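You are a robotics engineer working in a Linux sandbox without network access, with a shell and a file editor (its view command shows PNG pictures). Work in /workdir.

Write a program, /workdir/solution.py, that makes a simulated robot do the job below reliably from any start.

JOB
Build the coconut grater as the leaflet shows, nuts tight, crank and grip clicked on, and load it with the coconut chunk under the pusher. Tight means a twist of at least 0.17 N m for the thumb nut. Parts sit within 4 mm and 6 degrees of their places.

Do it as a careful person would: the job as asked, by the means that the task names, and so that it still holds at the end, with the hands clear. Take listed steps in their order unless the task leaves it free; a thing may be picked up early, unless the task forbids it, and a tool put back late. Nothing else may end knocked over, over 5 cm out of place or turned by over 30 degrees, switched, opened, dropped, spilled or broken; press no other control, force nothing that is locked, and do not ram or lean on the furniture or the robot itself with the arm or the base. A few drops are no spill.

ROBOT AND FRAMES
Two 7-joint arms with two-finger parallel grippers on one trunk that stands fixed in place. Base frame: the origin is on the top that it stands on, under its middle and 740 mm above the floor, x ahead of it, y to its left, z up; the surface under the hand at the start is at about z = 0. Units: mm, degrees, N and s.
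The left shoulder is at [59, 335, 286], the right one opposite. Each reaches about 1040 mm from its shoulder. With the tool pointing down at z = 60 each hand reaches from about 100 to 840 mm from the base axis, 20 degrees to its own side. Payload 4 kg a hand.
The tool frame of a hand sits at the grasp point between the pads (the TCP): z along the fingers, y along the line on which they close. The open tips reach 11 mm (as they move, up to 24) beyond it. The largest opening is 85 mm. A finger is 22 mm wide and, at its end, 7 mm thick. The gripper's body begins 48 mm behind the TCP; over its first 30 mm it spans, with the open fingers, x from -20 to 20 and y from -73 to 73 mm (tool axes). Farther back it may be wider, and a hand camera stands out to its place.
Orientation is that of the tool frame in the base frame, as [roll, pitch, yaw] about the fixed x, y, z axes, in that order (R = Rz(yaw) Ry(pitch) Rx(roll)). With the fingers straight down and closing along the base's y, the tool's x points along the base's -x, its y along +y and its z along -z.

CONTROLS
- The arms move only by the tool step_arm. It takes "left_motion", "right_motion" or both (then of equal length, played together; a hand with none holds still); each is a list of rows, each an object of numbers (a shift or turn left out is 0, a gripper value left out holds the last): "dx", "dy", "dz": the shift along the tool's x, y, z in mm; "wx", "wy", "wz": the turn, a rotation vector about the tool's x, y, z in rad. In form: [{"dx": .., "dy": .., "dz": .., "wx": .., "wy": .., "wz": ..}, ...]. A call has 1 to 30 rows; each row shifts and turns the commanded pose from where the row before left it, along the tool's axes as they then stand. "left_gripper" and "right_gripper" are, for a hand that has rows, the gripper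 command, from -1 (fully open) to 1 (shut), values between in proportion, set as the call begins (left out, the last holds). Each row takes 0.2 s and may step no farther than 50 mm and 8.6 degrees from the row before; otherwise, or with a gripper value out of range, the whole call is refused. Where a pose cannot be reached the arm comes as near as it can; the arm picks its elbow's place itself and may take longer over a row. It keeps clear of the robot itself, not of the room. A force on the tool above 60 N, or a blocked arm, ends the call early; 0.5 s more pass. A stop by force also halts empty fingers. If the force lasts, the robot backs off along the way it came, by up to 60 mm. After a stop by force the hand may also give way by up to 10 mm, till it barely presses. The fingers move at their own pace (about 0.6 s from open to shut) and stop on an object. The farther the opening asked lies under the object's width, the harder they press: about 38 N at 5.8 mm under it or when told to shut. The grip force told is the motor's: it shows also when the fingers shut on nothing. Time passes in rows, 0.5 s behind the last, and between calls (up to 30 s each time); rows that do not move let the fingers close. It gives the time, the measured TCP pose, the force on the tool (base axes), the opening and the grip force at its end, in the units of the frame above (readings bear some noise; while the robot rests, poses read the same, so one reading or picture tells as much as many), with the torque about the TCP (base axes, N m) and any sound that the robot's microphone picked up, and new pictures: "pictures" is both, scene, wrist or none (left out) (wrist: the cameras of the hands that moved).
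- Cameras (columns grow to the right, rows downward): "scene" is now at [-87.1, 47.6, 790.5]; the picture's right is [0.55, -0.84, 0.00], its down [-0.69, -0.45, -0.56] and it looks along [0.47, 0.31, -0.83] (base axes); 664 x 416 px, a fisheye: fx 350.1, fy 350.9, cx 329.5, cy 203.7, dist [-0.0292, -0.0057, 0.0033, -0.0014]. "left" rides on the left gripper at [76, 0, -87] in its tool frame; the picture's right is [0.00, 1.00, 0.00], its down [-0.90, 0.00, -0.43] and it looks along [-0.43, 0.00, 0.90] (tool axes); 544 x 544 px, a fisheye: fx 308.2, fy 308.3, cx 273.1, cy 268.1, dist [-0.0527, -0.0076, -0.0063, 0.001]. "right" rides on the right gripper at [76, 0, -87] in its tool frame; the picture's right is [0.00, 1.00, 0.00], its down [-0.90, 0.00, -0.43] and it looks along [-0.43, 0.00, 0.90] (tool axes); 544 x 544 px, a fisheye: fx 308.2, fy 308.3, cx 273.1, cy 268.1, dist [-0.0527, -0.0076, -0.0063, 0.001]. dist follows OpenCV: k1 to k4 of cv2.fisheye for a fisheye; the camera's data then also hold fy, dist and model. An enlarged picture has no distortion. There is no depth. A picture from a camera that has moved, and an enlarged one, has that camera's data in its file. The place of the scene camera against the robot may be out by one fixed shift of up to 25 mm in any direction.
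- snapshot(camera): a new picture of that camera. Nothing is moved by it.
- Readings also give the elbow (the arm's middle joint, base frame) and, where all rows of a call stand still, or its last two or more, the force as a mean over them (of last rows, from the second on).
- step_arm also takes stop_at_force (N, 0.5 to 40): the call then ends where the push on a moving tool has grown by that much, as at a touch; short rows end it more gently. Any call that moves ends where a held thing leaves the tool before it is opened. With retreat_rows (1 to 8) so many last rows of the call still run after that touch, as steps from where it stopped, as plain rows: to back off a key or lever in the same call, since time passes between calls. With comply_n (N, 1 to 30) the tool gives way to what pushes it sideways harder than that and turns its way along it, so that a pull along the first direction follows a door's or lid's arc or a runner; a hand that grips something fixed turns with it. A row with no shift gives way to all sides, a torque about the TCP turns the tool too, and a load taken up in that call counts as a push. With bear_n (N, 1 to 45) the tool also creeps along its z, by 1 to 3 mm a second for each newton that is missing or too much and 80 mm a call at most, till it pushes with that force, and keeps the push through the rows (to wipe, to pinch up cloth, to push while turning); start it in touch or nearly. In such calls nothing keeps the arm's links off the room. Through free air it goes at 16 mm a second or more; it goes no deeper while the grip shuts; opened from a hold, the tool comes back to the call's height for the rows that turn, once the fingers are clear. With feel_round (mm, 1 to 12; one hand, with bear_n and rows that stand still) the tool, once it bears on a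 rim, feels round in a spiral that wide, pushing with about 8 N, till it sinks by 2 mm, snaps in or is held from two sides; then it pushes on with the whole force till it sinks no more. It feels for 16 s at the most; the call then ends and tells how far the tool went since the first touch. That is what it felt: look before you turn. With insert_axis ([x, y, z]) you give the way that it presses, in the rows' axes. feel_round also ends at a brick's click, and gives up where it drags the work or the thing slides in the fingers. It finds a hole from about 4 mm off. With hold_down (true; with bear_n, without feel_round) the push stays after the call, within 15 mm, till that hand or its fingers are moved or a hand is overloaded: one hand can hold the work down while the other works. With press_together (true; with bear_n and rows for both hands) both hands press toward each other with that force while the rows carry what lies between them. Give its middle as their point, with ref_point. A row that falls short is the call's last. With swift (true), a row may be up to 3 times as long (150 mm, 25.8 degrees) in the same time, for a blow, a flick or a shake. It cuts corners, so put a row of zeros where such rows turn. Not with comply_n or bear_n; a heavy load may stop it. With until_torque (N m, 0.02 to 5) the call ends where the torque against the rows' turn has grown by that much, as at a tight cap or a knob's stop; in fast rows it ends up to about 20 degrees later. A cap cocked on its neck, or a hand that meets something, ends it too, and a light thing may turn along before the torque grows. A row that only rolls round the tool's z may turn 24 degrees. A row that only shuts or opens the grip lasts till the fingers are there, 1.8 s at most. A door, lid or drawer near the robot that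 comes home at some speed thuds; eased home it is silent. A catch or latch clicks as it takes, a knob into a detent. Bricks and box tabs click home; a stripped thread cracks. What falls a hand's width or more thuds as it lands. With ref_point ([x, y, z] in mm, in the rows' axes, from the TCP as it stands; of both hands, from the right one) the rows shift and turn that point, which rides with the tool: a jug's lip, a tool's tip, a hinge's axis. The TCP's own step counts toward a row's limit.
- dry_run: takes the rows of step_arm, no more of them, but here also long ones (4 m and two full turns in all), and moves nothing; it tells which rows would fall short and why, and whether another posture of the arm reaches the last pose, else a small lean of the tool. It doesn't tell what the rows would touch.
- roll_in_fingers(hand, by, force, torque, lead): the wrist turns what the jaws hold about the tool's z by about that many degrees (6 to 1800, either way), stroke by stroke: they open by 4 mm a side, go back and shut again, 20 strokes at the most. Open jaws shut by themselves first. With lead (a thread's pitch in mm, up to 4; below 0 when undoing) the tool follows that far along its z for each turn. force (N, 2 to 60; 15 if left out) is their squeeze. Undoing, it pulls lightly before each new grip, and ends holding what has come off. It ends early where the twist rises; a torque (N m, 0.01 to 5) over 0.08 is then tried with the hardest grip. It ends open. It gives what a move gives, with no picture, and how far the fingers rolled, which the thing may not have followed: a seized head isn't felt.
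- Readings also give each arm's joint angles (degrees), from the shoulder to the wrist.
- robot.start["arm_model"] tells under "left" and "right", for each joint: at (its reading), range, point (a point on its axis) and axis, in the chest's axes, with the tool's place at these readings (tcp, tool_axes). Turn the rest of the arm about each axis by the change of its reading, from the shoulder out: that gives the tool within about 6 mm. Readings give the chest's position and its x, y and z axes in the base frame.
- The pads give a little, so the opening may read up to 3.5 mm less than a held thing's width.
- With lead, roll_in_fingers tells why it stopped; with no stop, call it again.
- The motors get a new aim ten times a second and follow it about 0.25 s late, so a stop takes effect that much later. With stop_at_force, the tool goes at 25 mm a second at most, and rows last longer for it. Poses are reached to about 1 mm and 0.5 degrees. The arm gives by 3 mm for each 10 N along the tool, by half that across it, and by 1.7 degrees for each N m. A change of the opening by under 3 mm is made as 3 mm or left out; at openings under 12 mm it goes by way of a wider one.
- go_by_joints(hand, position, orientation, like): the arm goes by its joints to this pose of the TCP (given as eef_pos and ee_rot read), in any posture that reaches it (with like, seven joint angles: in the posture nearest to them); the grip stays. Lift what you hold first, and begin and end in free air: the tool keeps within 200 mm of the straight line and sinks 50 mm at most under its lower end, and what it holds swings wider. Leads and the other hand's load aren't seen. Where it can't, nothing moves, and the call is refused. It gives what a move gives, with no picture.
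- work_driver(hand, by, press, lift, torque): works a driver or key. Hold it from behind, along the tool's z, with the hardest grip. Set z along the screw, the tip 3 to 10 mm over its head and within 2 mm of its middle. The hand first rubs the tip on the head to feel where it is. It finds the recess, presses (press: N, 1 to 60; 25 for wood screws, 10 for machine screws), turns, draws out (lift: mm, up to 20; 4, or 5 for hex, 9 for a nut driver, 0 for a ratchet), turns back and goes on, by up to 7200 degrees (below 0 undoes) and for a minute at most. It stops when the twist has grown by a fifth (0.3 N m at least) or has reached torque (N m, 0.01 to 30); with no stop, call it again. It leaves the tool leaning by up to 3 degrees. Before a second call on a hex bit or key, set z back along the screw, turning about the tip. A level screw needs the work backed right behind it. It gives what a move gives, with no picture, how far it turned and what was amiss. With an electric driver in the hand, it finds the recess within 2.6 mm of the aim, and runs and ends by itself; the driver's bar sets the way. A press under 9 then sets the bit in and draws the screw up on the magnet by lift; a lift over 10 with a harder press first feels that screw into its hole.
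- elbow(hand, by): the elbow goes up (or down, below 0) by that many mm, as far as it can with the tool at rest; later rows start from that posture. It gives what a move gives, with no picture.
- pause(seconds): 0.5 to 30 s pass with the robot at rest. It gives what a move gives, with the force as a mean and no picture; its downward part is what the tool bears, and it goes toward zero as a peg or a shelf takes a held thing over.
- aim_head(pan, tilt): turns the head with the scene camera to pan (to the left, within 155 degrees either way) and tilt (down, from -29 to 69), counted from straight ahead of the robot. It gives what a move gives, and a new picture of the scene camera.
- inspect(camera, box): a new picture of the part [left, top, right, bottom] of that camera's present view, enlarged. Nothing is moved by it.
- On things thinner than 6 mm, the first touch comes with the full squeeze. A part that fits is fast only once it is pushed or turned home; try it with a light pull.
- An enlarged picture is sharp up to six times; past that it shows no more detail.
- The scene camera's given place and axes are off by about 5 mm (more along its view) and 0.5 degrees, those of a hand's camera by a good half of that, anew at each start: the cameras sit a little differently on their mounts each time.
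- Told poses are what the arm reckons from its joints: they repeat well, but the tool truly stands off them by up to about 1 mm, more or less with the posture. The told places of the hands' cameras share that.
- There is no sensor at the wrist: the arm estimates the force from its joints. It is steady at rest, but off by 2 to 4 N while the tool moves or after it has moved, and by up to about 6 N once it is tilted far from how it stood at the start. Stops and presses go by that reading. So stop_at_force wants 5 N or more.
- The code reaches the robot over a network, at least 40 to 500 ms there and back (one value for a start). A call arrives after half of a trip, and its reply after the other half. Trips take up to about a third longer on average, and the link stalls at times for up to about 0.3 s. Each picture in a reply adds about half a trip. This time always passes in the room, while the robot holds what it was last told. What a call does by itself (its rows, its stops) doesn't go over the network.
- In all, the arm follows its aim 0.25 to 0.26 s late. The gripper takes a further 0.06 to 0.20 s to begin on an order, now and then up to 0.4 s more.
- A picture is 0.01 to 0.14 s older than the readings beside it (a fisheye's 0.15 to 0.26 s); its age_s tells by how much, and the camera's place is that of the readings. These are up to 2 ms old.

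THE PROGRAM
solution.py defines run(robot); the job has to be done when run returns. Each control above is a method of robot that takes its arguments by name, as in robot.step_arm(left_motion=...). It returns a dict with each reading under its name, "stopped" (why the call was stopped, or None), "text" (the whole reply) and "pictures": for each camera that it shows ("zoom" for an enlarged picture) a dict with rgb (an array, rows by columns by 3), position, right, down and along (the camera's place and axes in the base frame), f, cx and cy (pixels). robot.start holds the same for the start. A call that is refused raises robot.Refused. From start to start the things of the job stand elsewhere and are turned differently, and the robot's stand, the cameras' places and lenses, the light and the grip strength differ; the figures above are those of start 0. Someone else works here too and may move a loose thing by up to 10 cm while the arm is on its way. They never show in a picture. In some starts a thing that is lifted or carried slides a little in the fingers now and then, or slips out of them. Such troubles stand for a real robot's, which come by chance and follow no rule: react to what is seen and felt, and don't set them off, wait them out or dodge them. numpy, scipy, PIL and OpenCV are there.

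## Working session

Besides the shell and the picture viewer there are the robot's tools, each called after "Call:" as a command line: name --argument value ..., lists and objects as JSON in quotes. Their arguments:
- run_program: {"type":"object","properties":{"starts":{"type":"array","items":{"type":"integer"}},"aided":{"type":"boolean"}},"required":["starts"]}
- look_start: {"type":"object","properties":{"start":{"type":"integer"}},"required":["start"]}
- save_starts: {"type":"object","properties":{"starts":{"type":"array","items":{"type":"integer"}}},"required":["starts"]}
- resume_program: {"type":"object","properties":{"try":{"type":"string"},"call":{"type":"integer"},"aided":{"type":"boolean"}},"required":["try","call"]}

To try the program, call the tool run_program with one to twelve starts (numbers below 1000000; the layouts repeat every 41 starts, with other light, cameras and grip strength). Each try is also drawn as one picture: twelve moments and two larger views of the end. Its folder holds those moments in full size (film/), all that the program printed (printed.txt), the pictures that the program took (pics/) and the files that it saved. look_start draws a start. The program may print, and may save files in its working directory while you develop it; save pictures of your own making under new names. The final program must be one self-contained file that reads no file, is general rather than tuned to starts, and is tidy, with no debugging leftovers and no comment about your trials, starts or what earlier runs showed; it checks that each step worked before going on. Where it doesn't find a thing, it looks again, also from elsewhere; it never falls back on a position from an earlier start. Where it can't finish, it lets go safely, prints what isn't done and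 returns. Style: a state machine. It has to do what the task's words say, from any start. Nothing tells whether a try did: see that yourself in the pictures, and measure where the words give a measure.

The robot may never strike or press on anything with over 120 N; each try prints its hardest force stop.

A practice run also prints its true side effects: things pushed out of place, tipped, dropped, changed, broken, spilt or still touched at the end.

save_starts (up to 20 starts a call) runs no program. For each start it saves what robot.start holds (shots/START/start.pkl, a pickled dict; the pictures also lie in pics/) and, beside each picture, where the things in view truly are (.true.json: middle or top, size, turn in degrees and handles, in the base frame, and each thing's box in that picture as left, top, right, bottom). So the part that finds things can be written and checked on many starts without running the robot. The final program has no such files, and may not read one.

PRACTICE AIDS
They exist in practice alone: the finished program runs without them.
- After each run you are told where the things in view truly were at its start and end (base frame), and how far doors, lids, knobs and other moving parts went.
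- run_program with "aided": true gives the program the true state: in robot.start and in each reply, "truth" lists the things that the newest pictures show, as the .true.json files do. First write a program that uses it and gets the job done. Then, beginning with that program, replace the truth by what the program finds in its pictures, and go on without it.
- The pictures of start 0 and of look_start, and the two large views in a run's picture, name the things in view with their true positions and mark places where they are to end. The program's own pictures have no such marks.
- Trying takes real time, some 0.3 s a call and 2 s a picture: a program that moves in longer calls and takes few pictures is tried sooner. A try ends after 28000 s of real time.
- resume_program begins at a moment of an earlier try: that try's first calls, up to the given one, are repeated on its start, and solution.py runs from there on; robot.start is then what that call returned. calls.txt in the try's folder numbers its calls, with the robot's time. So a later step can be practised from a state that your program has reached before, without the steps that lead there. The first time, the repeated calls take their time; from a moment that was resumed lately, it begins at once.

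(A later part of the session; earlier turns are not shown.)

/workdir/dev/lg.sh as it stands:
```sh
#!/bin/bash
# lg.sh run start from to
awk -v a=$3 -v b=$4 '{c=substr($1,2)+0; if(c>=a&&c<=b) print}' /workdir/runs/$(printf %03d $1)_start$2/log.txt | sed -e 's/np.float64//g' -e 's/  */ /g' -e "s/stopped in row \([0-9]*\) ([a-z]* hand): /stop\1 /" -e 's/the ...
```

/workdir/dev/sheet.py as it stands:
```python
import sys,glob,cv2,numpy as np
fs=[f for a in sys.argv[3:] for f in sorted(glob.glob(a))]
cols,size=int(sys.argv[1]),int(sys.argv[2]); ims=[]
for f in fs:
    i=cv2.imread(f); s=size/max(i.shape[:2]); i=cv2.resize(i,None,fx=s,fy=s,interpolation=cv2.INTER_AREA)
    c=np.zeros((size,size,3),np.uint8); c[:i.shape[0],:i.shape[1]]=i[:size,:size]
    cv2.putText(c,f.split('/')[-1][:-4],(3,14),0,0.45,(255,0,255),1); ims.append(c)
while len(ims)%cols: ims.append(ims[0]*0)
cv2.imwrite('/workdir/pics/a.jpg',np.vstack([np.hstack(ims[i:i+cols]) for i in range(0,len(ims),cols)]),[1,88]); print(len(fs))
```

```bash
cd /workdir && for s in 3 5 6 11 13 14 15; do echo == $s; grep -n "" runs/045_start$s/log.txt | awk '/GRASP coconut/{f=1} f{print} /VERIFY coconut/{c=1} c&&/locate chunk/{exit}' | grep "GRASP\|ALIGN\|locate chunk\|locate hood\|step\|lag" | cut -d: -f2- | sed -e 's/np.float64//g' -e 's/  */ /g' | cut -c1-150 | tail -12; done
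```

```text
== 3
[593 1292s] locate chunk 0.91 d[-0.3 0.4 0.2] r[0. 0. 0.1] err[-1.5 1.9 -0.2] y102.0 t0 #175
[594 1295s] step right 10 {'t_force': 10} [514.5, 70.3, 38.8] F [0.2, 0.5, -1.8] w 38.1 0.1 
[595 1297s] step right 3 {'gripper': 0.51} [514.4, 70.1, 38.7] F [0.3, 0.6, -1.4] w 24.1 10.0 
[598 1301s] locate chunk 0.85 d[-0.9 0.5 -0.2] r[1.2 0.5 0. ] err[-1.9 1.5 -0.4] y102.0 t0 #176
[599 1304s] ALIGN coconut chunk right 2.4 [0.01, 0.68, -0.73]
[600 1304s] locate chunk 0.86 d[ 0.2 -1. 0.3] r[-1.6 -0.2 0.3] err[-1. 1. 0.2] y90.0 t2 #177
[602 1304s] locate hood 0.83 d[-0.2 -0. 0.6] r[-0. -0.3 -0. ] err[-0.9 2.2 -0.9] y-90.0 t0 #181
[602 1304s] locate hood 0.84 d[-0. -0.1 0.1] r[ 0. 0. -0.1] err[-0.9 2.1 -0.8] y-90.0 t0 #182
[603 1308s] lag [ 0.9 -0.3 0. ] 0.1 0.2 deg
[604 1310s] lag [ 0.1 0.6 -0. ] 0.0 0.2 deg
[604 1310s] step right 9 {'t_force': 8} [420.4, 91.6, 253.7] F [2.8, 0.5, 1.5] w 24.1 9.5 
[609 1317s] locate chunk 0.00 d[0. 0. 0.] r[0. 0. 0.] err[-3.1 0.6 -0.4] y89.0 t1 #186
== 5
[756 1547s] locate chunk 1.00 d[-0.1 0.4 -0.2] r[0. 0. 0.] err[-1.6 -0.1 -0.7] y89.0 t0 #218
[757 1550s] step left 10 {'t_force': 10} [200.2, -16.9, 40.0] F [0.2, 1.7, 0.4] w 38.0 0.2 
[758 1552s] step left 3 {'gripper': 0.51} [200.5, -17.7, 40.5] F [1.1, 0.1, 0.8] w 23.9 13.6 
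[761 1556s] locate chunk 0.96 d[-0.3 0.3 -0.1] r[-0. 0.6 0. ] err[-1.7 0.1 -1.3] y89.0 t0 #219
[762 1559s] ALIGN coconut chunk left 0.6 [0.02, 0.01, -1.0]
[763 1559s] locate chunk 0.99 d[ 0.1 -0.2 -0. ] r[ 0.1 -0. 0.1] err[-1. -0.6 -1.5] y91.0 t1 #220
[765 1559s] locate hood 0.81 d[-0.1 0.1 0.2] r[ 0.2 0.1 -0.4] err[-1.6 -0.2 -1.6] y-90.0 t0 #224
[765 1559s] locate hood 0.81 d[-0. 0. 0.1] r[ 0. 0. -0.1] err[-1.6 -0.2 -1.5] y-90.0 t0 #225
[766 1562s] lag [0.4 0.1 0. ] 0.4 0.2 deg
[767 1564s] lag [0.7 0. 0. ] 0.4 0.3 deg
[767 1564s] step left 9 {'t_force': 8} [418.9, 155.3, 254.0] F [1.0, 1.6, 1.3] w 23.9 13.8 
[772 1571s] locate chunk 0.98 d[-1.6 3.6 0.7] r[-2.2 -0.7 0.8] err[-2.1 -1.2 -0.7] y91.0 t7 #229
== 6
[886 1799s] locate chunk 0.92 d[-0.1 -0.2 -0.1] r[ 0. 0. -0.1] err[-1.3 0.5 -0.6] y-48.0 t0 #270
[887 1802s] step left 10 {'t_force': 10} [380.7, 31.9, 40.1] F [-1.7, -1.7, 2.3] w 38.1 0.1 
[888 1803s] step left 3 {'gripper': 0.51} [380.6, 31.9, 40.0] F [-1.6, -1.3, 2.5] w 24.0 12.5 
[891 1808s] locate chunk 0.96 d[ 0.1 0.5 -0.3] r[ 0.6 0.4 -0.1] err[-2. 0.8 -0.8] y-48.0 t0 #271
[892 1811s] ALIGN coconut chunk left 0.4 [0.03, -0.01, -1.0]
[893 1811s] locate chunk 0.98 d[0.6 0.2 0.1] r[ 0. -0.1 -0.1] err[-1.2 -0.5 -0.8] y4.0 t2 #272
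[895 1811s] locate hood 0.79 d[-0.4 0.1 0.3] r[ 0.3 -0.4 -0.1] err[-1.2 -0.4 -1.8] y-87.0 t0 #276
[895 1811s] locate hood 0.78 d[-0. 0.1 0.1] r[ 0. -0. -0.1] err[-1.3 -0.3 -1.7] y-87.0 t0 #277
[896 1815s] lag [ 0.4 -0.9 0. ] 0.5 0.3 deg
[897 1817s] lag [ 0.3 -0.6 0. ] 0.6 0.3 deg
[897 1817s] step left 9 {'t_force': 8} [484.4, 138.5, 253.6] F [-1.9, 0.6, 0.1] w 24.0 12.8 
[902 1824s] locate chunk 0.96 d[ 2. 1.9 -0.1] r[-0.7 0.9 0. ] err[-2.8 -1.4 -2.6] y3.0 t5 #281
== 11
[651 1291s] locate chunk 0.98 d[-0.2 -0.6 0. ] r[ 0. 0. -0.2] err[-0.1 0.5 -0.4] y76.0 t0 #192
[652 1294s] step right 9 {'t_force': 10} [160.3, 230.4, 41.2] F [-2.2, 2.1, 1.7] w 38.3 0.1 
[653 1295s] step right 3 {'gripper': 0.51} [160.3, 230.4, 41.3] F [-2.4, 1.9, 1.7] w 24.1 12.5 
[656 1299s] locate chunk 0.98 d[ 0.9 -0.4 -0.1] r[ 0.4 -0.2 -0.1] err[ 0.5 -0.1 -0.8] y76.0 t0 #193
[657 1302s] ALIGN coconut chunk right 1.3 [0.0, 0.24, -0.97]
[658 1302s] locate chunk 0.96 d[-0.1 -0.5 -0.1] r[ 0. 0. -0.] err[ 0.8 -0.3 -0.4] y90.0 t1 #194
[660 1302s] locate hood 0.87 d[ 0.2 -0. 0.2] r[ 0. -0.2 0. ] err[ 1. 0.4 -1.3] y-91.0 t0 #198
[660 1302s] locate hood 0.89 d[0.1 0. 0. ] r[ 0. -0.1 0. ] err[ 1.1 0.4 -1.3] y-91.0 t0 #199
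[661 1305s] lag [-0.6 0.9 0. ] -0.3 0.5 deg
[662 1308s] lag [-0.8 0.5 -0. ] 0.1 0.5 deg
[662 1308s] step right 9 {'t_force': 8} [369.8, 251.5, 255.5] F [-3.3, 2.6, -0.8] w 24.1 12.9 
[667 1314s] locate chunk 0.94 d[ 2.5 -2.7 0.2] r[1.4 2.1 0.3] err[ 1.9 0.4 -1.9] y89.0 t11 #203
== 13
[711 1605s] locate chunk 0.91 d[ 0.6 -0.2 -0.1] r[ 0. 0. -0.2] err[-1.1 0.7 -0.5] y54.0 t0 #191
[712 1609s] step left 10 {'t_force': 10} [416.4, 173.3, 41.1] F [-0.7, 0.2, -0.6] w 38.3 0.0 
[713 1611s] step left 3 {'gripper': 0.51} [416.4, 173.2, 41.0] F [-0.8, 0.1, -0.5] w 23.9 11.4 
[716 1616s] locate chunk 0.87 d[-0. 0.9 -0. ] r[-0.3 0.4 -0. ] err[-1. 0.6 -0.3] y54.0 t0 #192
[717 1620s] ALIGN coconut chunk left 0.7 [0.02, 0.28, -0.96]
[718 1620s] locate chunk 0.87 d[0.4 0.2 0.1] r[-0.6 -0.1 -0. ] err[-1.8 1.2 -1.1] y89.0 t2 #193
[720 1620s] locate hood 0.66 d[0.1 0. 0.3] r[-0.3 0.1 -0.6] err[-1.1 0.4 -1.6] y-91.0 t0 #197
[720 1620s] locate hood 0.63 d[ 0.1 -0. 0. ] r[-0. -0. -0.1] err[-1. 0.4 -1.6] y-91.0 t0 #198
[721 1624s] lag [ 0.5 -0.2 -0. ] -0.5 0.4 deg
[722 1627s] lag [ 0.6 0.4 -0. ] -0.3 0.4 deg
[722 1627s] step left 9 {'t_force': 8} [446.3, 285.1, 255.3] F [-0.2, -0.6, -0.5] w 23.9 11.6 
[727 1634s] locate chunk 0.99 d[3.5 2.9 0.6] r[-1.1 3.2 -3.3] err[-1. 0. -1.9] y89.0 t11 #202
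== 14
[746 1495s] locate chunk 0.82 d[ 0.2 -0.7 0.1] r[ 0. 0. -0.] err[-0.4 1.1 -0. ] y173.0 t0 #215
[747 1497s] step right 9 {'t_force': 10} [317.1, 447.0, 42.5] F [0.8, -1.5, 0.7] w 37.6 0.1 
[748 1499s] step right 3 {'gripper': 0.51} [317.1, 446.9, 42.5] F [0.5, -1.6, 1.1] w 24.0 9.6 
[751 1503s] locate chunk 0.80 d[ 0.1 0.3 -0. ] r[-0.3 -0. -0.3] err[ 0.5 1.2 -0.7] y173.0 t0 #216
[753 1506s] ALIGN coconut chunk right 2.5 [0.27, 0.43, -0.86]
[754 1506s] locate chunk 0.78 d[ 0.5 0.4 -0.2] r[ 0.3 0. -0.2] err[ 1.4 1.2 -0. ] y147.0 t1 #217
[756 1506s] locate hood 0.68 d[ 0.1 -0. 0.2] r[ 0.1 -0.1 -0.3] err[ 2.2 4.2 -3. ] y-35.0 t0 #221
[756 1506s] locate hood 0.71 d[0.1 0. 0. ] r[ 0. -0. -0.1] err[ 2.2 4.2 -2.9] y-35.0 t0 #222
[757 1509s] lag [ 0.2 -0.6 -0. ] 0.8 0.3 deg
[758 1512s] lag [-0.1 0.3 0. ] -1.0 0.2 deg
[758 1512s] step right 10 {'t_force': 8} [466.7, 166.7, 254.2] F [2.1, -0.3, 3.0] w 24.0 9.4 
[763 1518s] locate chunk 0.00 d[0. 0. 0.] r[-0. -0. -0.] err[-0. 1.1 -2.5] y145.0 t8 #226
== 15
[934 1854s] locate chunk 0.98 d[-0.5 0.1 0. ] r[ 0. 0. -0.1] err[-0.6 -0.9 -0.4] y-85.0 t0 #278
[935 1857s] step right 9 {'t_force': 10} [242.9, 214.7, 41.0] F [0.0, 0.6, 1.7] w 38.4 0.1 
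[936 1858s] step right 3 {'gripper': 0.51} [243.0, 214.7, 41.3] F [0.1, 0.7, 2.0] w 23.9 10.5 
[939 1864s] locate chunk 0.95 d[ 0.1 -1. 0.3] r[-0.1 0.5 0.2] err[-0.1 -0.7 0.2] y-86.0 t0 #279
[940 1866s] ALIGN coconut chunk right 0.6 [0.0, -0.01, -1.0]
[941 1866s] locate chunk 0.99 d[-0.1 0.4 -0.4] r[ 0. -0.2 -0.1] err[-0.5 -0.1 -0.3] y-87.0 t0 #280
[943 1866s] locate hood 0.82 d[0.4 0.3 0.1] r[-0.1 -0.4 0.3] err[-0.1 -1.1 -2.7] y-86.0 t0 #284
[943 1866s] locate hood 0.84 d[ 0.2 -0. 0. ] r[-0. -0.1 -0.3] err[-0. -1.1 -2.7] y-86.0 t0 #285
[944 1869s] lag [-0.6 -0.3 -0. ] 0.7 0.4 deg
[945 1872s] lag [-0.7 0.1 -0. ] 0.2 0.4 deg
[945 1872s] step right 10 {'t_force': 8} [407.4, 95.2, 253.0] F [-0.8, 0.4, 1.8] w 23.9 10.6 
[950 1878s] locate chunk 1.00 d[1.7 0.3 0. ] r[-0.4 0.7 -1.4] err[ 0.2 -0.8 -2.2] y-87.0 t5 #289
```

```bash
cd /workdir && dev/lg.sh 45 15 600 745 150 | grep -v "locate group\|t_force': 25\|go right\|go left" | head -120
```

```text
[600 1234s] step right 3 {'gripper': 0.34} [524.2, -28.3, 198.0] F [0.4, 1.1, 0.7] w 27.9 0.1 
[601 1234s] swing True 53.9 54:70 49:39 33:30 10:25 2:36 -2:36 -20:14 -31:18 err[-1.2 2.1 0.6] y5.0 t91 #167
[601 1234s] locate crank 0.76 d[ 0.5 -1. 0.2] r[ 0.9 -0.5 -0.4] err[0.2 1.2 0. ] y5.0 t91 #168
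[602 1237s] step right 6 {} [498.3, 3.1, 154.0] F [-0.5, -0.2, 0.5] w 27.9 0.0 
[603 1239s] step right 8 {'t_force': 10} [479.3, 21.9, 123.4] F [-0.2, 0.4, 1.2] w 27.9 0.0 
[604 1241s] step right 3 {'gripper': 0.91} [478.2, 21.7, 124.2] F [-3.1, 1.4, 1.2] w 8.1 30.6 
[605 1245s] step right 19 {'t_force': 35} [423.3, 15.9, 94.0] F [2.2, 1.0, 2.0] w 7.8 29.6 
[606 1246s] step right 2 {} [423.1, 15.9, 94.1] F [2.9, 0.5, 0.8] w 7.8 30.2 
[607 1247s] step right 2 {} [423.3, 16.6, 93.8] F [0.1, -0.4, 0.9] w 7.8 30.1 
[608 1248s] step right 3 {'gripper': 0.34} [423.1, 16.6, 93.9] F [-0.2, -0.5, 0.7] w 27.6 0.1 
[609 1250s] step right 6 {} [437.6, 2.5, 116.9] F [0.8, 0.7, -0.2] w 27.6 0.1 
[610 1252s] step right 6 {} [472.7, -32.3, 173.1] F [0.1, 0.2, 0.3] w 27.6 0.2 
[611 1252s] swing True 0.0 -28:13 -8:23 0:68 2:58 19:29 err[1. 2.1 0.7] y12.0 t90 #172
[611 1252s] locate crank 0.72 d[-0.5 0.4 1.7] r[ 1.2 -1.5 -0.9] err[0.7 1.5 1.1] y12.0 t90 #173
[612 1254s] step left 3 {} [407.2, 97.7, 220.5] F [2.6, -2.7, 4.2] w 41.9 36.6 
[613 1256s] step left 3 {'gripper': -0.45} [406.7, 98.7, 221.2] F [0.9, -2.1, 3.6] w 62.3 0.1 
[614 1261s] CHOOSE 
[614 1261s] APPROACH crank grip 
[619 1281s] GRASP crank grip left 9.3 [-0.0, 0.04, -1.0]
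[621 1282s] locate grip 0.98 d[-0.9 1.6 -0.4] r[-0. 0. -0.1] err[-1.4 -0.1 -0. ] y-89.0 t88 #174
[623 1284s] locate grip 0.98 d[ 0.2 0.4 -0.3] r[-0. 0. 0.] err[-1.2 0.3 -0.4] y-89.0 t88 #175
[624 1287s] step left 10 {'t_force': 10} [300.5, 0.1, 28.1] F [1.3, -1.1, 1.6] w 35.3 0.0 
[625 1289s] step left 3 {'gripper': 1.0} [300.5, 0.2, 28.0] F [1.5, -1.2, 1.5] w 21.1 36.6 
[625 1289s] LIFT crank grip 
[627 1294s] CARRY crank grip 
[628 1294s] locate grip 0.85 d[-0.5 0. -0.5] r[-0.4 0. 0. ] err[-1.4 1.1 -1.4] y-79.0 t88 #176
[631 1306s] SET_DOWN crank grip left 8.0 [-0.26, -0.05, -0.97]
[632 1306s] locate grip 0.86 d[-1.2 0. 0.2] r[-0.4 0.1 0.3] err[-0.2 -0.8 -1.3] y11.0 t87 #177
[634 1311s] step left 8 {'t_force': 7} [337.9, 349.0, 27.4] F [1.8, 0.3, 3.6] w 21.1 36.7 
[639 1317s] locate grip 0.97 d[-0.3 -0.6 -0.5] r[ 0. -0. -0.2] err[-0.4 0.4 -0. ] y11.0 t88 #178
[639 1317s] CHOOSE 
[639 1317s] APPROACH crank grip 
[644 1335s] GRASP crank grip right 3.1 [0.0, 0.46, -0.89]
[646 1336s] locate grip 0.80 d[1.8 1. 0.2] r[-0. 0. -0.2] err[1.3 1.3 0.1] y11.0 t88 #179
[648 1338s] locate grip 0.75 d[-0.1 -0. 0. ] r[ 0. 0. -0.1] err[1.2 1.3 0.2] y11.0 t88 #180
[649 1341s] step right 9 {'t_force': 10} [334.5, 342.5, 28.2] F [0.2, 0.2, 1.1] w 35.6 0.0 
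[650 1342s] step right 3 {'gripper': 1.0} [334.4, 342.7, 29.1] F [-0.9, 0.0, 1.7] w 20.5 37.1 
[650 1342s] LIFT crank grip 
[652 1347s] CARRY crank grip 
[653 1347s] locate grip 0.71 d[ 0.9 -0.2 0.6] r[-0.3 -0.1 0.3] err[1.5 1.2 0.9] y27.0 t88 #181
[656 1354s] STEADY crank grip 
[660 1361s] locate base 0.84 d[-0. -0.2 -0.1] r[-0. 0. 0.] err[-1.1 0.2 -0.5] y-86.0 t0 #182
[662 1366s] step left 9 {'t_force': 10} [406.0, 98.3, 220.5] F [1.4, -1.2, 2.2] w 61.1 0.1 
[664 1369s] ALIGN crank grip right 1.1 [-0.46, 0.47, -0.75]
[665 1369s] locate grip 0.78 d[-0.2 -0.3 0.7] r[ 0.3 0.1 -0.1] err[0.7 1.2 0.7] y4.0 t90 #183
[667 1371s] swing True 0.3 18:36 18:36 0:76 -15:28 -29:18 err[ 1. 1.8 -0.1] y7.0 t90 #187
[667 1371s] locate crank 0.72 d[0.2 0.7 0.3] r[ 0.6 -0.3 -0.2] err[ 1.1 1.1 -0.7] y7.0 t90 #188
[667 1371s] locate crank 0.74 d[0. 0. 0.1] r[ 0. -0. -0.] err[ 1.1 1.2 -0.6] y7.0 t90 #189
[668 1371s] locate crankPEG 0.78 d[-0.1 1.2 0.3] r[-0. 0.2 0. ] err[ 0.9 2.4 -0.2] y7.0 t90 #190
[669 1374s] INSERT crank grip 
[670 1376s] lag [0.1 0. 0. ] 0.4 0.2 deg
[671 1378s] lag [0.5 0. 1.2] -22.9 0.4 deg
[671 1378s] step right 15 {'t_force': 8} [426.8, 3.3, 95.5] F [-0.3, 2.1, 2.7] w 20.5 36.7 ['stop7 force
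[671 1378s] !! insert: the crank grip stopped 19 mm short of its seat
[671 1378s] RECOVER crank grip 
[676 1390s] CARRY crank grip 
[677 1390s] locate grip 0.78 d[ 0.4 0. -0.3] r[ 0. 0. -0.2] err[1.3 0.7 0.1] y6.0 t90 #191
[680 1397s] STEADY crank grip 
[684 1404s] locate base 0.84 d[-0.1 0.1 -0.1] r[ 0. 0. -0.1] err[-1.2 0.3 -0.6] y-86.0 t0 #192
[686 1409s] step left 9 {'t_force': 10} [405.3, 98.9, 219.9] F [-0.3, -2.7, 3.3] w 62.3 0.0 
[688 1413s] ALIGN crank grip right 0.3 [-0.48, 0.45, -0.75]
[689 1413s] locate grip 0.76 d[ 0.4 -0.2 0.1] r[-0.1 0. -0.1] err[1.4 0.4 0.4] y5.0 t90 #193
[691 1415s] swing True 1.0 20:40 19:40 1:58 -13:24 -27:33 err[ 0.5 2.7 -1.5] y8.0 t90 #197
[691 1415s] locate crank 0.72 d[ 0.2 -0.5 -0.1] r[-0.3 -0.8 0. ] err[ 1.5 0.3 -2.2] y8.0 t90 #198
[691 1415s] locate crank 0.72 d[ 0. -0.1 -0.2] r[-0.1 -0. 0. ] err[ 1.6 0.2 -2.4] y8.0 t90 #199
[692 1415s] locate crankPEG 0.60 d[-0.1 0.3 0.2] r[-0. 0. -0.] err[ 1.4 0.5 -2.2] y8.0 t90 #200
[693 1418s] INSERT crank grip 
[694 1419s] lag [-0.1 -0. -0.7] -0.5 0.4 deg
[695 1422s] lag [ 0.6 0.1 -0.9] -23.2 0.4 deg
[695 1422s] step right 15 {'t_force': 8} [427.4, -0.8, 92.0] F [-0.6, -0.8, 1.5] w 20.5 36.5 ['stop7 force
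[695 1422s] !! insert: the crank grip stopped 19 mm short of its seat
[695 1422s] RECOVER crank grip 
[700 1434s] CARRY crank grip 
[701 1434s] locate grip 0.79 d[-0.5 0.2 0.2] r[0. 0.1 0.1] err[0.8 0.6 0.7] y5.0 t90 #201
[704 1441s] STEADY crank grip 
[708 1448s] locate base 0.82 d[ 0.1 0.7 -0.1] r[ 0. 0. -0.] err[-1.2 1. -0.7] y-86.0 t0 #202
[710 1452s] step left 9 {'t_force': 10} [406.9, 99.1, 220.2] F [1.2, -2.6, 3.4] w 61.1 0.0 
[712 1456s] ALIGN crank grip right 0.3 [-0.46, 0.45, -0.77]
[713 1456s] locate grip 0.76 d[ 0.5 -0.1 0.1] r[-0. 0. -0.1] err[1.1 0.4 1. ] y6.0 t90 #203
[715 1458s] swing True 0.5 18:41 18:41 1:58 -15:28 -28:22 err[ 1.3 2. -1.7] y6.0 t90 #207
[715 1458s] locate crank 0.70 d[ 0.1 -0.3 -0.1] r[-0. -1.3 0.1] err[ 2. 0.2 -2.2] y6.0 t90 #208
[715 1458s] locate crank 0.73 d[-0. -0.1 -0.2] r[-0. -0.1 0. ] err[ 2.1 0.1 -2.4] y6.0 t90 #209
[716 1458s] locate crankPEG 0.65 d[-0. -0.3 0. ] r[ 0. -0. -0.] err[ 2.1 -0.1 -2.3] y6.0 t90 #210
[717 1460s] INSERT crank grip 
[718 1462s] lag [0.1 0. 0. ] 0.6 0.3 deg
[719 1464s] lag [0.7 0.1 0. ] -23.3 0.4 deg
[719 1464s] step right 15 {'t_force': 8} [428.4, 0.7, 93.7] F [0.1, 1.1, 1.5] w 20.5 36.9 ['stop7 force
[719 1464s] !! insert: the crank grip stopped 19 mm short of its seat
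[719 1464s] RECOVER crank grip 
[724 1476s] CARRY crank grip 
[725 1476s] locate grip 0.76 d[-0.2 -0.2 -0.2] r[-0. 0.1 -0.1] err[1.5 0.7 0.3] y5.0 t91 #211
[727 1482s] STEADY crank grip 
[731 1490s] locate base 0.85 d[-0. -0. -0.1] r[-0. 0. -0.] err[-1.2 0.9 -0.8] y-86.0 t0 #212
[733 1494s] step left 10 {'t_force': 10} [407.1, 98.9, 220.7] F [0.7, 0.2, 2.0] w 62.3 0.0 
[735 1498s] ALIGN crank grip right 0.3 [-0.46, 0.45, -0.77]
[736 1498s] locate grip 0.77 d[-0. -0. 0.1] r[ 0.1 0.1 -0. ] err[1.4 0.7 0.4] y5.0 t91 #213
[738 1500s] swing True 0.3 16:39 16:38 0:56 -15:29 -29:19 err[ 0.7 1.1 -2.7] y5.0 t90 #217
[738 1500s] locate crank 0.68 d[ 0.1 -0.2 -0. ] r[ 0.1 -1.4 0.1] err[ 1.3 -0.3 -3.2] y5.0 t90 #218
[738 1500s] locate crank 0.71 d[-0.1 -0.1 -0.1] r[-0. -0.1 0. ] err[ 1.3 -0.4 -3.3] y5.0 t90 #219
[739 1500s] locate crankPEG 0.62 d[ 0. -0.3 -0. ] r[ 0. -0.1 -0. ] err[ 1.4 -0.6 -3.3] y5.0 t90 #220
[740 1502s] INSERT crank grip 
[741 1504s] lag [-1.2 -0.1 -0.5] 0.8 0.3 deg
[742 1506s] lag [-0.4 -0. -1. ] -23.8 0.3 deg
[742 1506s] step right 15 {'t_force': 8} [428.8, 1.0, 90.8] F [-0.8, -0.3, 1.0] w 20.5 37.0 ['stop7 force
[742 1506s] !! insert: the crank grip stopped 20 mm short of its seat
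[742 1506s] RECOVER crank grip 
```

```bash
cd /workdir && grep -h "locate crank " runs/045_start{3,6,11,14}/log.txt | head -20 | cut -c1-140; cat dev/load.py; ls runs/045_start3/pics | head -5;  ls runs/045_start3/pics | wc -l; cat src/b_shapes.py
```

```text
[482 1076s]   locate crank 0.77 d[ 2.9 -1.4  0.1] r[-0.  -0.   0.1] err[ 0.7 -1.4 -0.5] y177.0 t88 #129
[484 1078s]   locate crank 0.81 d[-0.1  0.3  0.1] r[ 0.  -0.   0.1] err[ 0.5 -1.2 -0.5] y177.0 t88 #130
[489 1088s]   locate crank 0.69 d[-0.  -1.  -0.4] r[ 0.2 -0.4  0.4] err[ 0.3 -1.4 -0. ] y177.0 t88 #131
[500 1114s]   locate crank 0.80 d[-1.2  0.6  0. ] r[0.4 0.7 0.7] err[-1.8  2.4 -1.2] y-3.0 t88 #133
[520 1147s]   locate crank 0.73 d[-0.3  0.8  0.1] r[ 3.1  0.6 -0. ] err[-2.   0.7  0.3] y2.0 t91 #143
[531 1171s]   locate crank 0.64 d[-0.   0.2 -0.1] r[ 1.   0.6 -0.5] err[-1.  -1.7  1.1] y2.0 t91 #149
[541 1188s]   locate crank 0.75 d[-0.6  0.5  1.8] r[ 0.7  0.2 -0.1] err[-1.6  1.3  2. ] y44.0 t91 #154
[570 1248s]   locate crank 0.59 d[-0.2  0.4  0.2] r[ 0.3  0.2 -0. ] err[-0.9 -2.8 -0.9] y52.0 t91 #165
[570 1248s]   locate crank 0.64 d[-0.5  0.   0.3] r[ 0.  -0.4 -0. ] err[-1.2 -2.7 -0.6] y52.0 t91 #166
[557 1176s]   locate crank 0.80 d[3.4 0.5 0. ] r[-0.   0.  -0.6] err[ 2.4  0.6 -0.7] y-99.0 t88 #160
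[559 1178s]   locate crank 0.82 d[-0.   0.1  0.3] r[-0.  -0.  -0.1] err[ 2.4  0.6 -0.4] y-99.0 t88 #161
[564 1188s]   locate crank 0.81 d[2.3 0.1 0.7] r[ 0.9 -0.7  0.3] err[ 1.7  0.5 -0.3] y-101.0 t88 #162
[576 1218s]   locate crank 0.78 d[ 0.8 -0.1 -0.6] r[-0.9 -0.2 -0.1] err[-0.6  1.6 -0.2] y-2.0 t88 #164
[599 1254s]   locate crank 0.77 d[-0.2 -1.4  0.2] r[ 0.6 -0.5  0. ] err[-0.5 -0.7  1.2] y-178.0 t90 #174
[623 1303s]   locate crank 0.74 d[-0.1  0.   0.1] r[ 0.2 -0.7  0.1] err[ 1.2 -2.  -1.9] y-178.0 t90 #184
[623 1303s]   locate crank 0.74 d[-0.2 -0.  -0. ] r[ 0.  -0.2  0. ] err[ 1.1 -2.  -2. ] y-178.0 t90 #185
[645 1345s]   locate crank 0.76 d[-0.1  0.5  0.4] r[ 0.6 -0.5 -0.2] err[ 0.1 -2.  -1.6] y-179.0 t90 #194
[645 1345s]   locate crank 0.81 d[-0.1  0.   0.2] r[ 0.1 -0.1 -0. ] err[ 0.1 -2.  -1.4] y-179.0 t90 #195
[667 1388s]   locate crank 0.68 d[-0.2 -0.  -0.1] r[ 0.3 -0.3  0.2] err[ 0.9 -2.7 -2.4] y-178.0 t90 #204
[667 1388s]   locate crank 0.68 d[-0.1  0.  -0.1] r[ 0. -0.  0.] err[ 0.8 -2.7 -2.5] y-178.0 t90 #205
import glob,pickle,json,time,sys,os
for f in sorted(glob.glob('/workdir/src/*.py')): exec(compile(open(f).read(),f,'exec'))
from PIL import Image
np.set_printoptions(precision=2,suppress=True,linewidth=200)
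def overlay(view,items,up=1,col=(0,0,255)):
    im=cv2.resize(view.rgb,None,fx=up,fy=up,interpolation=cv2.INTER_CUBIC)
    for shape,T in items:
        p,_,s=shape.outline(apply(inverse(T),view.eye),900); w=apply(T,p); w=w[unhidden(w,view.eye,view.screens)]
        for u in (view.project(w)+0.5)*up-0.5:
            if 0<=u[0]<im.shape[1]-1 and 0<=u[1]<im.shape[0]-1: im[int(round(u[1])),int(round(u[0]))]=col
    return im
def sheet(ims,fn,cols=4,size=544):
    ims=[cv2.resize(i,(size,size),interpolation=cv2.INTER_AREA) if i.shape[:2]!=(size,size) else i for i in ims]
    while len(ims)%cols: ims.append(ims[0]*0)
    Image.fromarray(np.vstack([np.hstack(ims[i:i+cols]) for i in range(0,len(ims),cols)])).save(fn)
def loadview(fn):
    v=View.__new__(View); vars(v).update(pickle.load(open(fn,'rb'))); v.cache={}; return v
def show(T):
    return '%s rpy%s'%(T[:3,3].round(1),Rotation.from_matrix(T[:3,:3]).as_euler('xyz',degrees=True).round(1))
def rpy(p,a): return pose(p,Rotation.from_euler('xyz',a,degrees=True).as_matrix())
000_left.json
000_left.png
000_right.json
000_right.png
000_scene.json
310
# ----------------------------------------------------------------------------
# Shapes: triangle meshes with the edges that a camera can see.
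# ----------------------------------------------------------------------------

@dataclass
class Piece:
    vertices: np.ndarray
    faces: np.ndarray
    lines: list = field(default_factory=list)

    def placed(self, T):
        lines = [(apply(T, a), apply(T, b), T[:3, :3] @ n) for a, b, n in self.lines]
        return Piece(apply(T, self.vertices), self.faces, lines)


def loft(rings):
    """A closed skin over rings of equally many points."""
    rings = np.array(rings, float)
    count, size = rings.shape[:2]
    i, j = np.mgrid[:count - 1, :size].reshape(2, -1)
    a, b = i * size + j, i * size + (j + 1) % size
    faces = np.concatenate([np.stack([a, b, b + size], 1), np.stack([a, b + size, a + size], 1)])
    vertices = rings.reshape(-1, 3)
    same = (np.linalg.norm(vertices[:, None] - vertices, axis=2) < 1e-6).argmax(1)
    faces = same[faces]
    faces = faces[(faces != np.roll(faces, 1, 1)).all(1)]
    return Piece(vertices, faces if np.linalg.det(vertices[faces]).sum() > 0 else faces[:, ::-1])


def lathe(profile, sides=32):
    """Turns (radius, z) points about z; with four sides the radius is half the square's width."""
    t = (np.arange(sides) + 0.5) * 2 * np.pi / sides
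    scale = math.sqrt(2) if sides == 4 else 1.0
    return loft([np.stack([r * scale * np.cos(t), r * scale * np.sin(t), np.full(sides, z)], 1)
                 for r, z in profile])


def block(low, high, rounding=0.0):
    middle, half = np.add(high, low) / 2, np.subtract(high, low) / 2
    if not rounding:
        cube = lathe([(0, -1), (1, -1), (1, 1), (0, 1)], 4)
        return Piece(middle + cube.vertices * half, cube.faces)
    ball = unit([(i, j, k) for i in range(5) for j in range(5) for k in range(5) if i + j + k == 4])
    signs = np.array([(i, j, k) for i in (-1, 1) for j in (-1, 1) for k in (-1, 1)])
    pattern = (signs[:, None] * (3 + ball)).reshape(-1, 3)
    hull = ConvexHull(pattern)
    faces = hull.simplices.copy()
    inward = np.linalg.det(pattern[faces]) < 0
    faces[inward] = faces[inward, ::-1]
    core = half - rounding
    lines = []
    for corner in signs:
        for axis in np.eye(3)[corner > 0]:
            normal = unit(corner * (1 - axis))
            lines.append((middle + corner * core + rounding * normal,
                          middle + (corner - 2 * axis) * core + rounding * normal, normal))
    return Piece(middle + (signs[:, None] * (core + rounding * ball)).reshape(-1, 3), faces, lines)


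def arch(inner, outer, x0, x1):
    """A wall between two (y, z) outlines, from x0 to x1."""
    rings = [np.array([(x0, *a), (x1, *a), (x1, *b), (x0, *b)]) for a, b in zip(inner, outer)]
    return loft([np.tile(rings[0].mean(0), (4, 1)), *rings, np.tile(rings[-1].mean(0), (4, 1))])


def mark(centre, normal, radius):
    """A circle drawn on a surface: the rim of a hole."""
    T = pose(centre) @ swing(Z, normal)
    points = apply(T, [radius * level(a) for a in range(0, 361, 20)])
    lines = [(a, b, unit(normal)) for a, b in zip(points, points[1:])]
    return Piece(np.zeros((0, 3)), np.zeros((0, 3), int), lines)


def seam(radius, z):
    """A line drawn round a turned surface."""
    lines = [(radius * level(a) + z * Z, radius * level(a + 15) + z * Z, level(a + 7.5)) for a in range(0, 360, 15)]
    return Piece(np.zeros((0, 3)), np.zeros((0, 3), int), lines)


def unhidden(points, eye, triangles):
    """Tells which points no triangle hides from the eye."""
    seen = np.ones(len(points), bool)
    if not len(points) or not len(triangles):
        return seen
    a, b, c = (triangles - eye).transpose(1, 0, 2)
    volume = np.einsum('ij,ij->i', a, np.cross(b, c))
    a, b, c, volume = (v[volume < 0] for v in (a, b, c, volume))
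    rays = points - eye
    rays = (rays * (1 - 0.6 / np.linalg.norm(rays, axis=1, keepdims=True))).astype(np.float32)
    sides = [rays @ (np.cross(p, q) / volume[:, None]).T.astype(np.float32) for p, q in ((a, b), (b, c), (c, a))]
    inside = (sides[0] >= 0) & (sides[1] >= 0) & (sides[2] >= 0) & (sides[0] + sides[1] + sides[2] > 1)
    return ~inside.any(1)


class Shape:
    CREASE = math.cos(math.radians(32))

    def __init__(self, pieces):
        self.pieces = pieces
        ends, normals, marked = [], [], []
        for piece in pieces:
            v, f = piece.vertices, piece.faces
            face_normals = unit(np.cross(v[f[:, 1]] - v[f[:, 0]], v[f[:, 2]] - v[f[:, 0]]))
            sides = {}
            for face, n in zip(f.tolist(), face_normals):
                for k in range(3):
                    sides.setdefault(tuple(sorted((face[k], face[k - 1]))), []).append(n)
            for (i, j), n in sides.items():
                ends.append((v[i], v[j]))
                normals.append((n[0], n[-1]))
                marked.append(False)
            for a, b, n in piece.lines:
                ends.append((a, b))
                normals.append((n, n))
                marked.append(True)
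        self.ends, self.normals, self.marked = np.array(ends), np.array(normals), np.array(marked)
        self.bend = np.einsum('ij,ij->i', self.normals[:, 0], self.normals[:, 1])
        self.lengths = np.linalg.norm(self.ends[:, 1] - self.ends[:, 0], axis=1)
        self.triangles = np.concatenate([p.vertices[p.faces] for p in pieces])
        self.corners = np.unique(self.triangles.reshape(-1, 3).round(2), axis=0)
        self.low, self.high = self.corners.min(0), self.corners.max(0)
        self.middle = (self.low + self.high) / 2
        self.radius = np.linalg.norm(self.corners - self.middle, axis=1).max()
        self.focus = None

    def about(self, centre, radius):
        """The same shape, of which only the edges near a point are looked for."""
        twin = copy.copy(self)
        twin.middle, twin.focus = np.array(centre, float), radius
        return twin

    def skin(self, eye, count=400):
        """Points spread evenly over the surface that the eye sees."""
        a, b, c = self.triangles.transpose(1, 0, 2)
        run = np.cumsum(np.maximum((np.cross(b - a, c - a) * unit(eye - a)).sum(1), 0))
        faces = np.searchsorted(run, (np.arange(count) + 0.5) * run[-1] / count)
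        shares = np.random.default_rng(0).dirichlet((1, 1, 1), count)
        points = np.einsum('ij,ijk->ik', shares, self.triangles[faces])
        return points[unhidden(points, eye, self.triangles)]

    def outline(self, eye, count):
        """About count points on the edges seen from the eye: points, directions, on the silhouette."""
        facing = np.einsum('ikj,ij->ik', self.normals, unit(eye - self.ends.mean(1)))
        front = facing > 0
        silhouette = (front[:, 0] != front[:, 1]) & (self.bend < 0.9999)
        inner = front.all(1) & ((self.bend < self.CREASE) | (self.marked & (facing[:, 0] > 0.3)))
        edges = np.flatnonzero(silhouette | inner)
        run = np.cumsum(self.lengths[edges])
        count = count if self.focus is None else math.ceil(run[-1] * 30 / self.focus)
        along = (np.arange(count) + 0.5) * run[-1] / count
        k = np.searchsorted(run, along)
        edges = edges[k]
        t = (run[k] - along) / self.lengths[edges]
        a, b = self.ends[edges, 0], self.ends[edges, 1]
        points = a + t[:, None] * (b - a)
        seen = np.linalg.norm(points - self.middle, axis=1) < (self.focus or np.inf)
        seen[seen] = unhidden(points[seen], eye, self.triangles)
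        return points[seen], unit(b - a)[seen], silhouette[edges][seen]
```

```bash
cd /workdir && python3 dev/sheet.py 3 540 runs/045_start3/L129* runs/045_start3/L130* runs/045_start6/L160* runs/045_start6/L161* runs/045_start15/L190* runs/045_start15/L200*; ls runs/045_start3/pics | sed -n 200,215p; cat runs/045_start3/pics/$(ls runs/045_start3/pics | grep zoom.json | head -1); sed -n 478,486p runs/045_start3/calls.txt | cut -c1-200
```

```text
6
272_zoom.png
277_zoom.json
277_zoom.png
278_zoom.json
278_zoom.png
279_zoom.json
279_zoom.png
287_zoom.json
287_zoom.png
291_zoom.json
291_zoom.png
293_zoom.json
293_zoom.png
299_zoom.json
299_zoom.png
302_zoom.json
{"position": [392.1, 328.4, 742.5], "right": [0.0019, -1.0, 0.0023], "down": [-0.986, -0.0022, -0.1668], "along": [0.1668, -0.0019, -0.986], "f": 126.8, "cx": 271.8, "cy": 271.8, "age_s": 0.205}478 1067.7 s inspect
479 1071.5 s go_by_joints
480 1074.5 s go_by_joints
481 1075.8 s step_arm
482 1076.0 s inspect
483 1078.2 s step_arm
484 1078.4 s inspect
485 1081.1 s step_arm
486 1082.8 s step_arm
```

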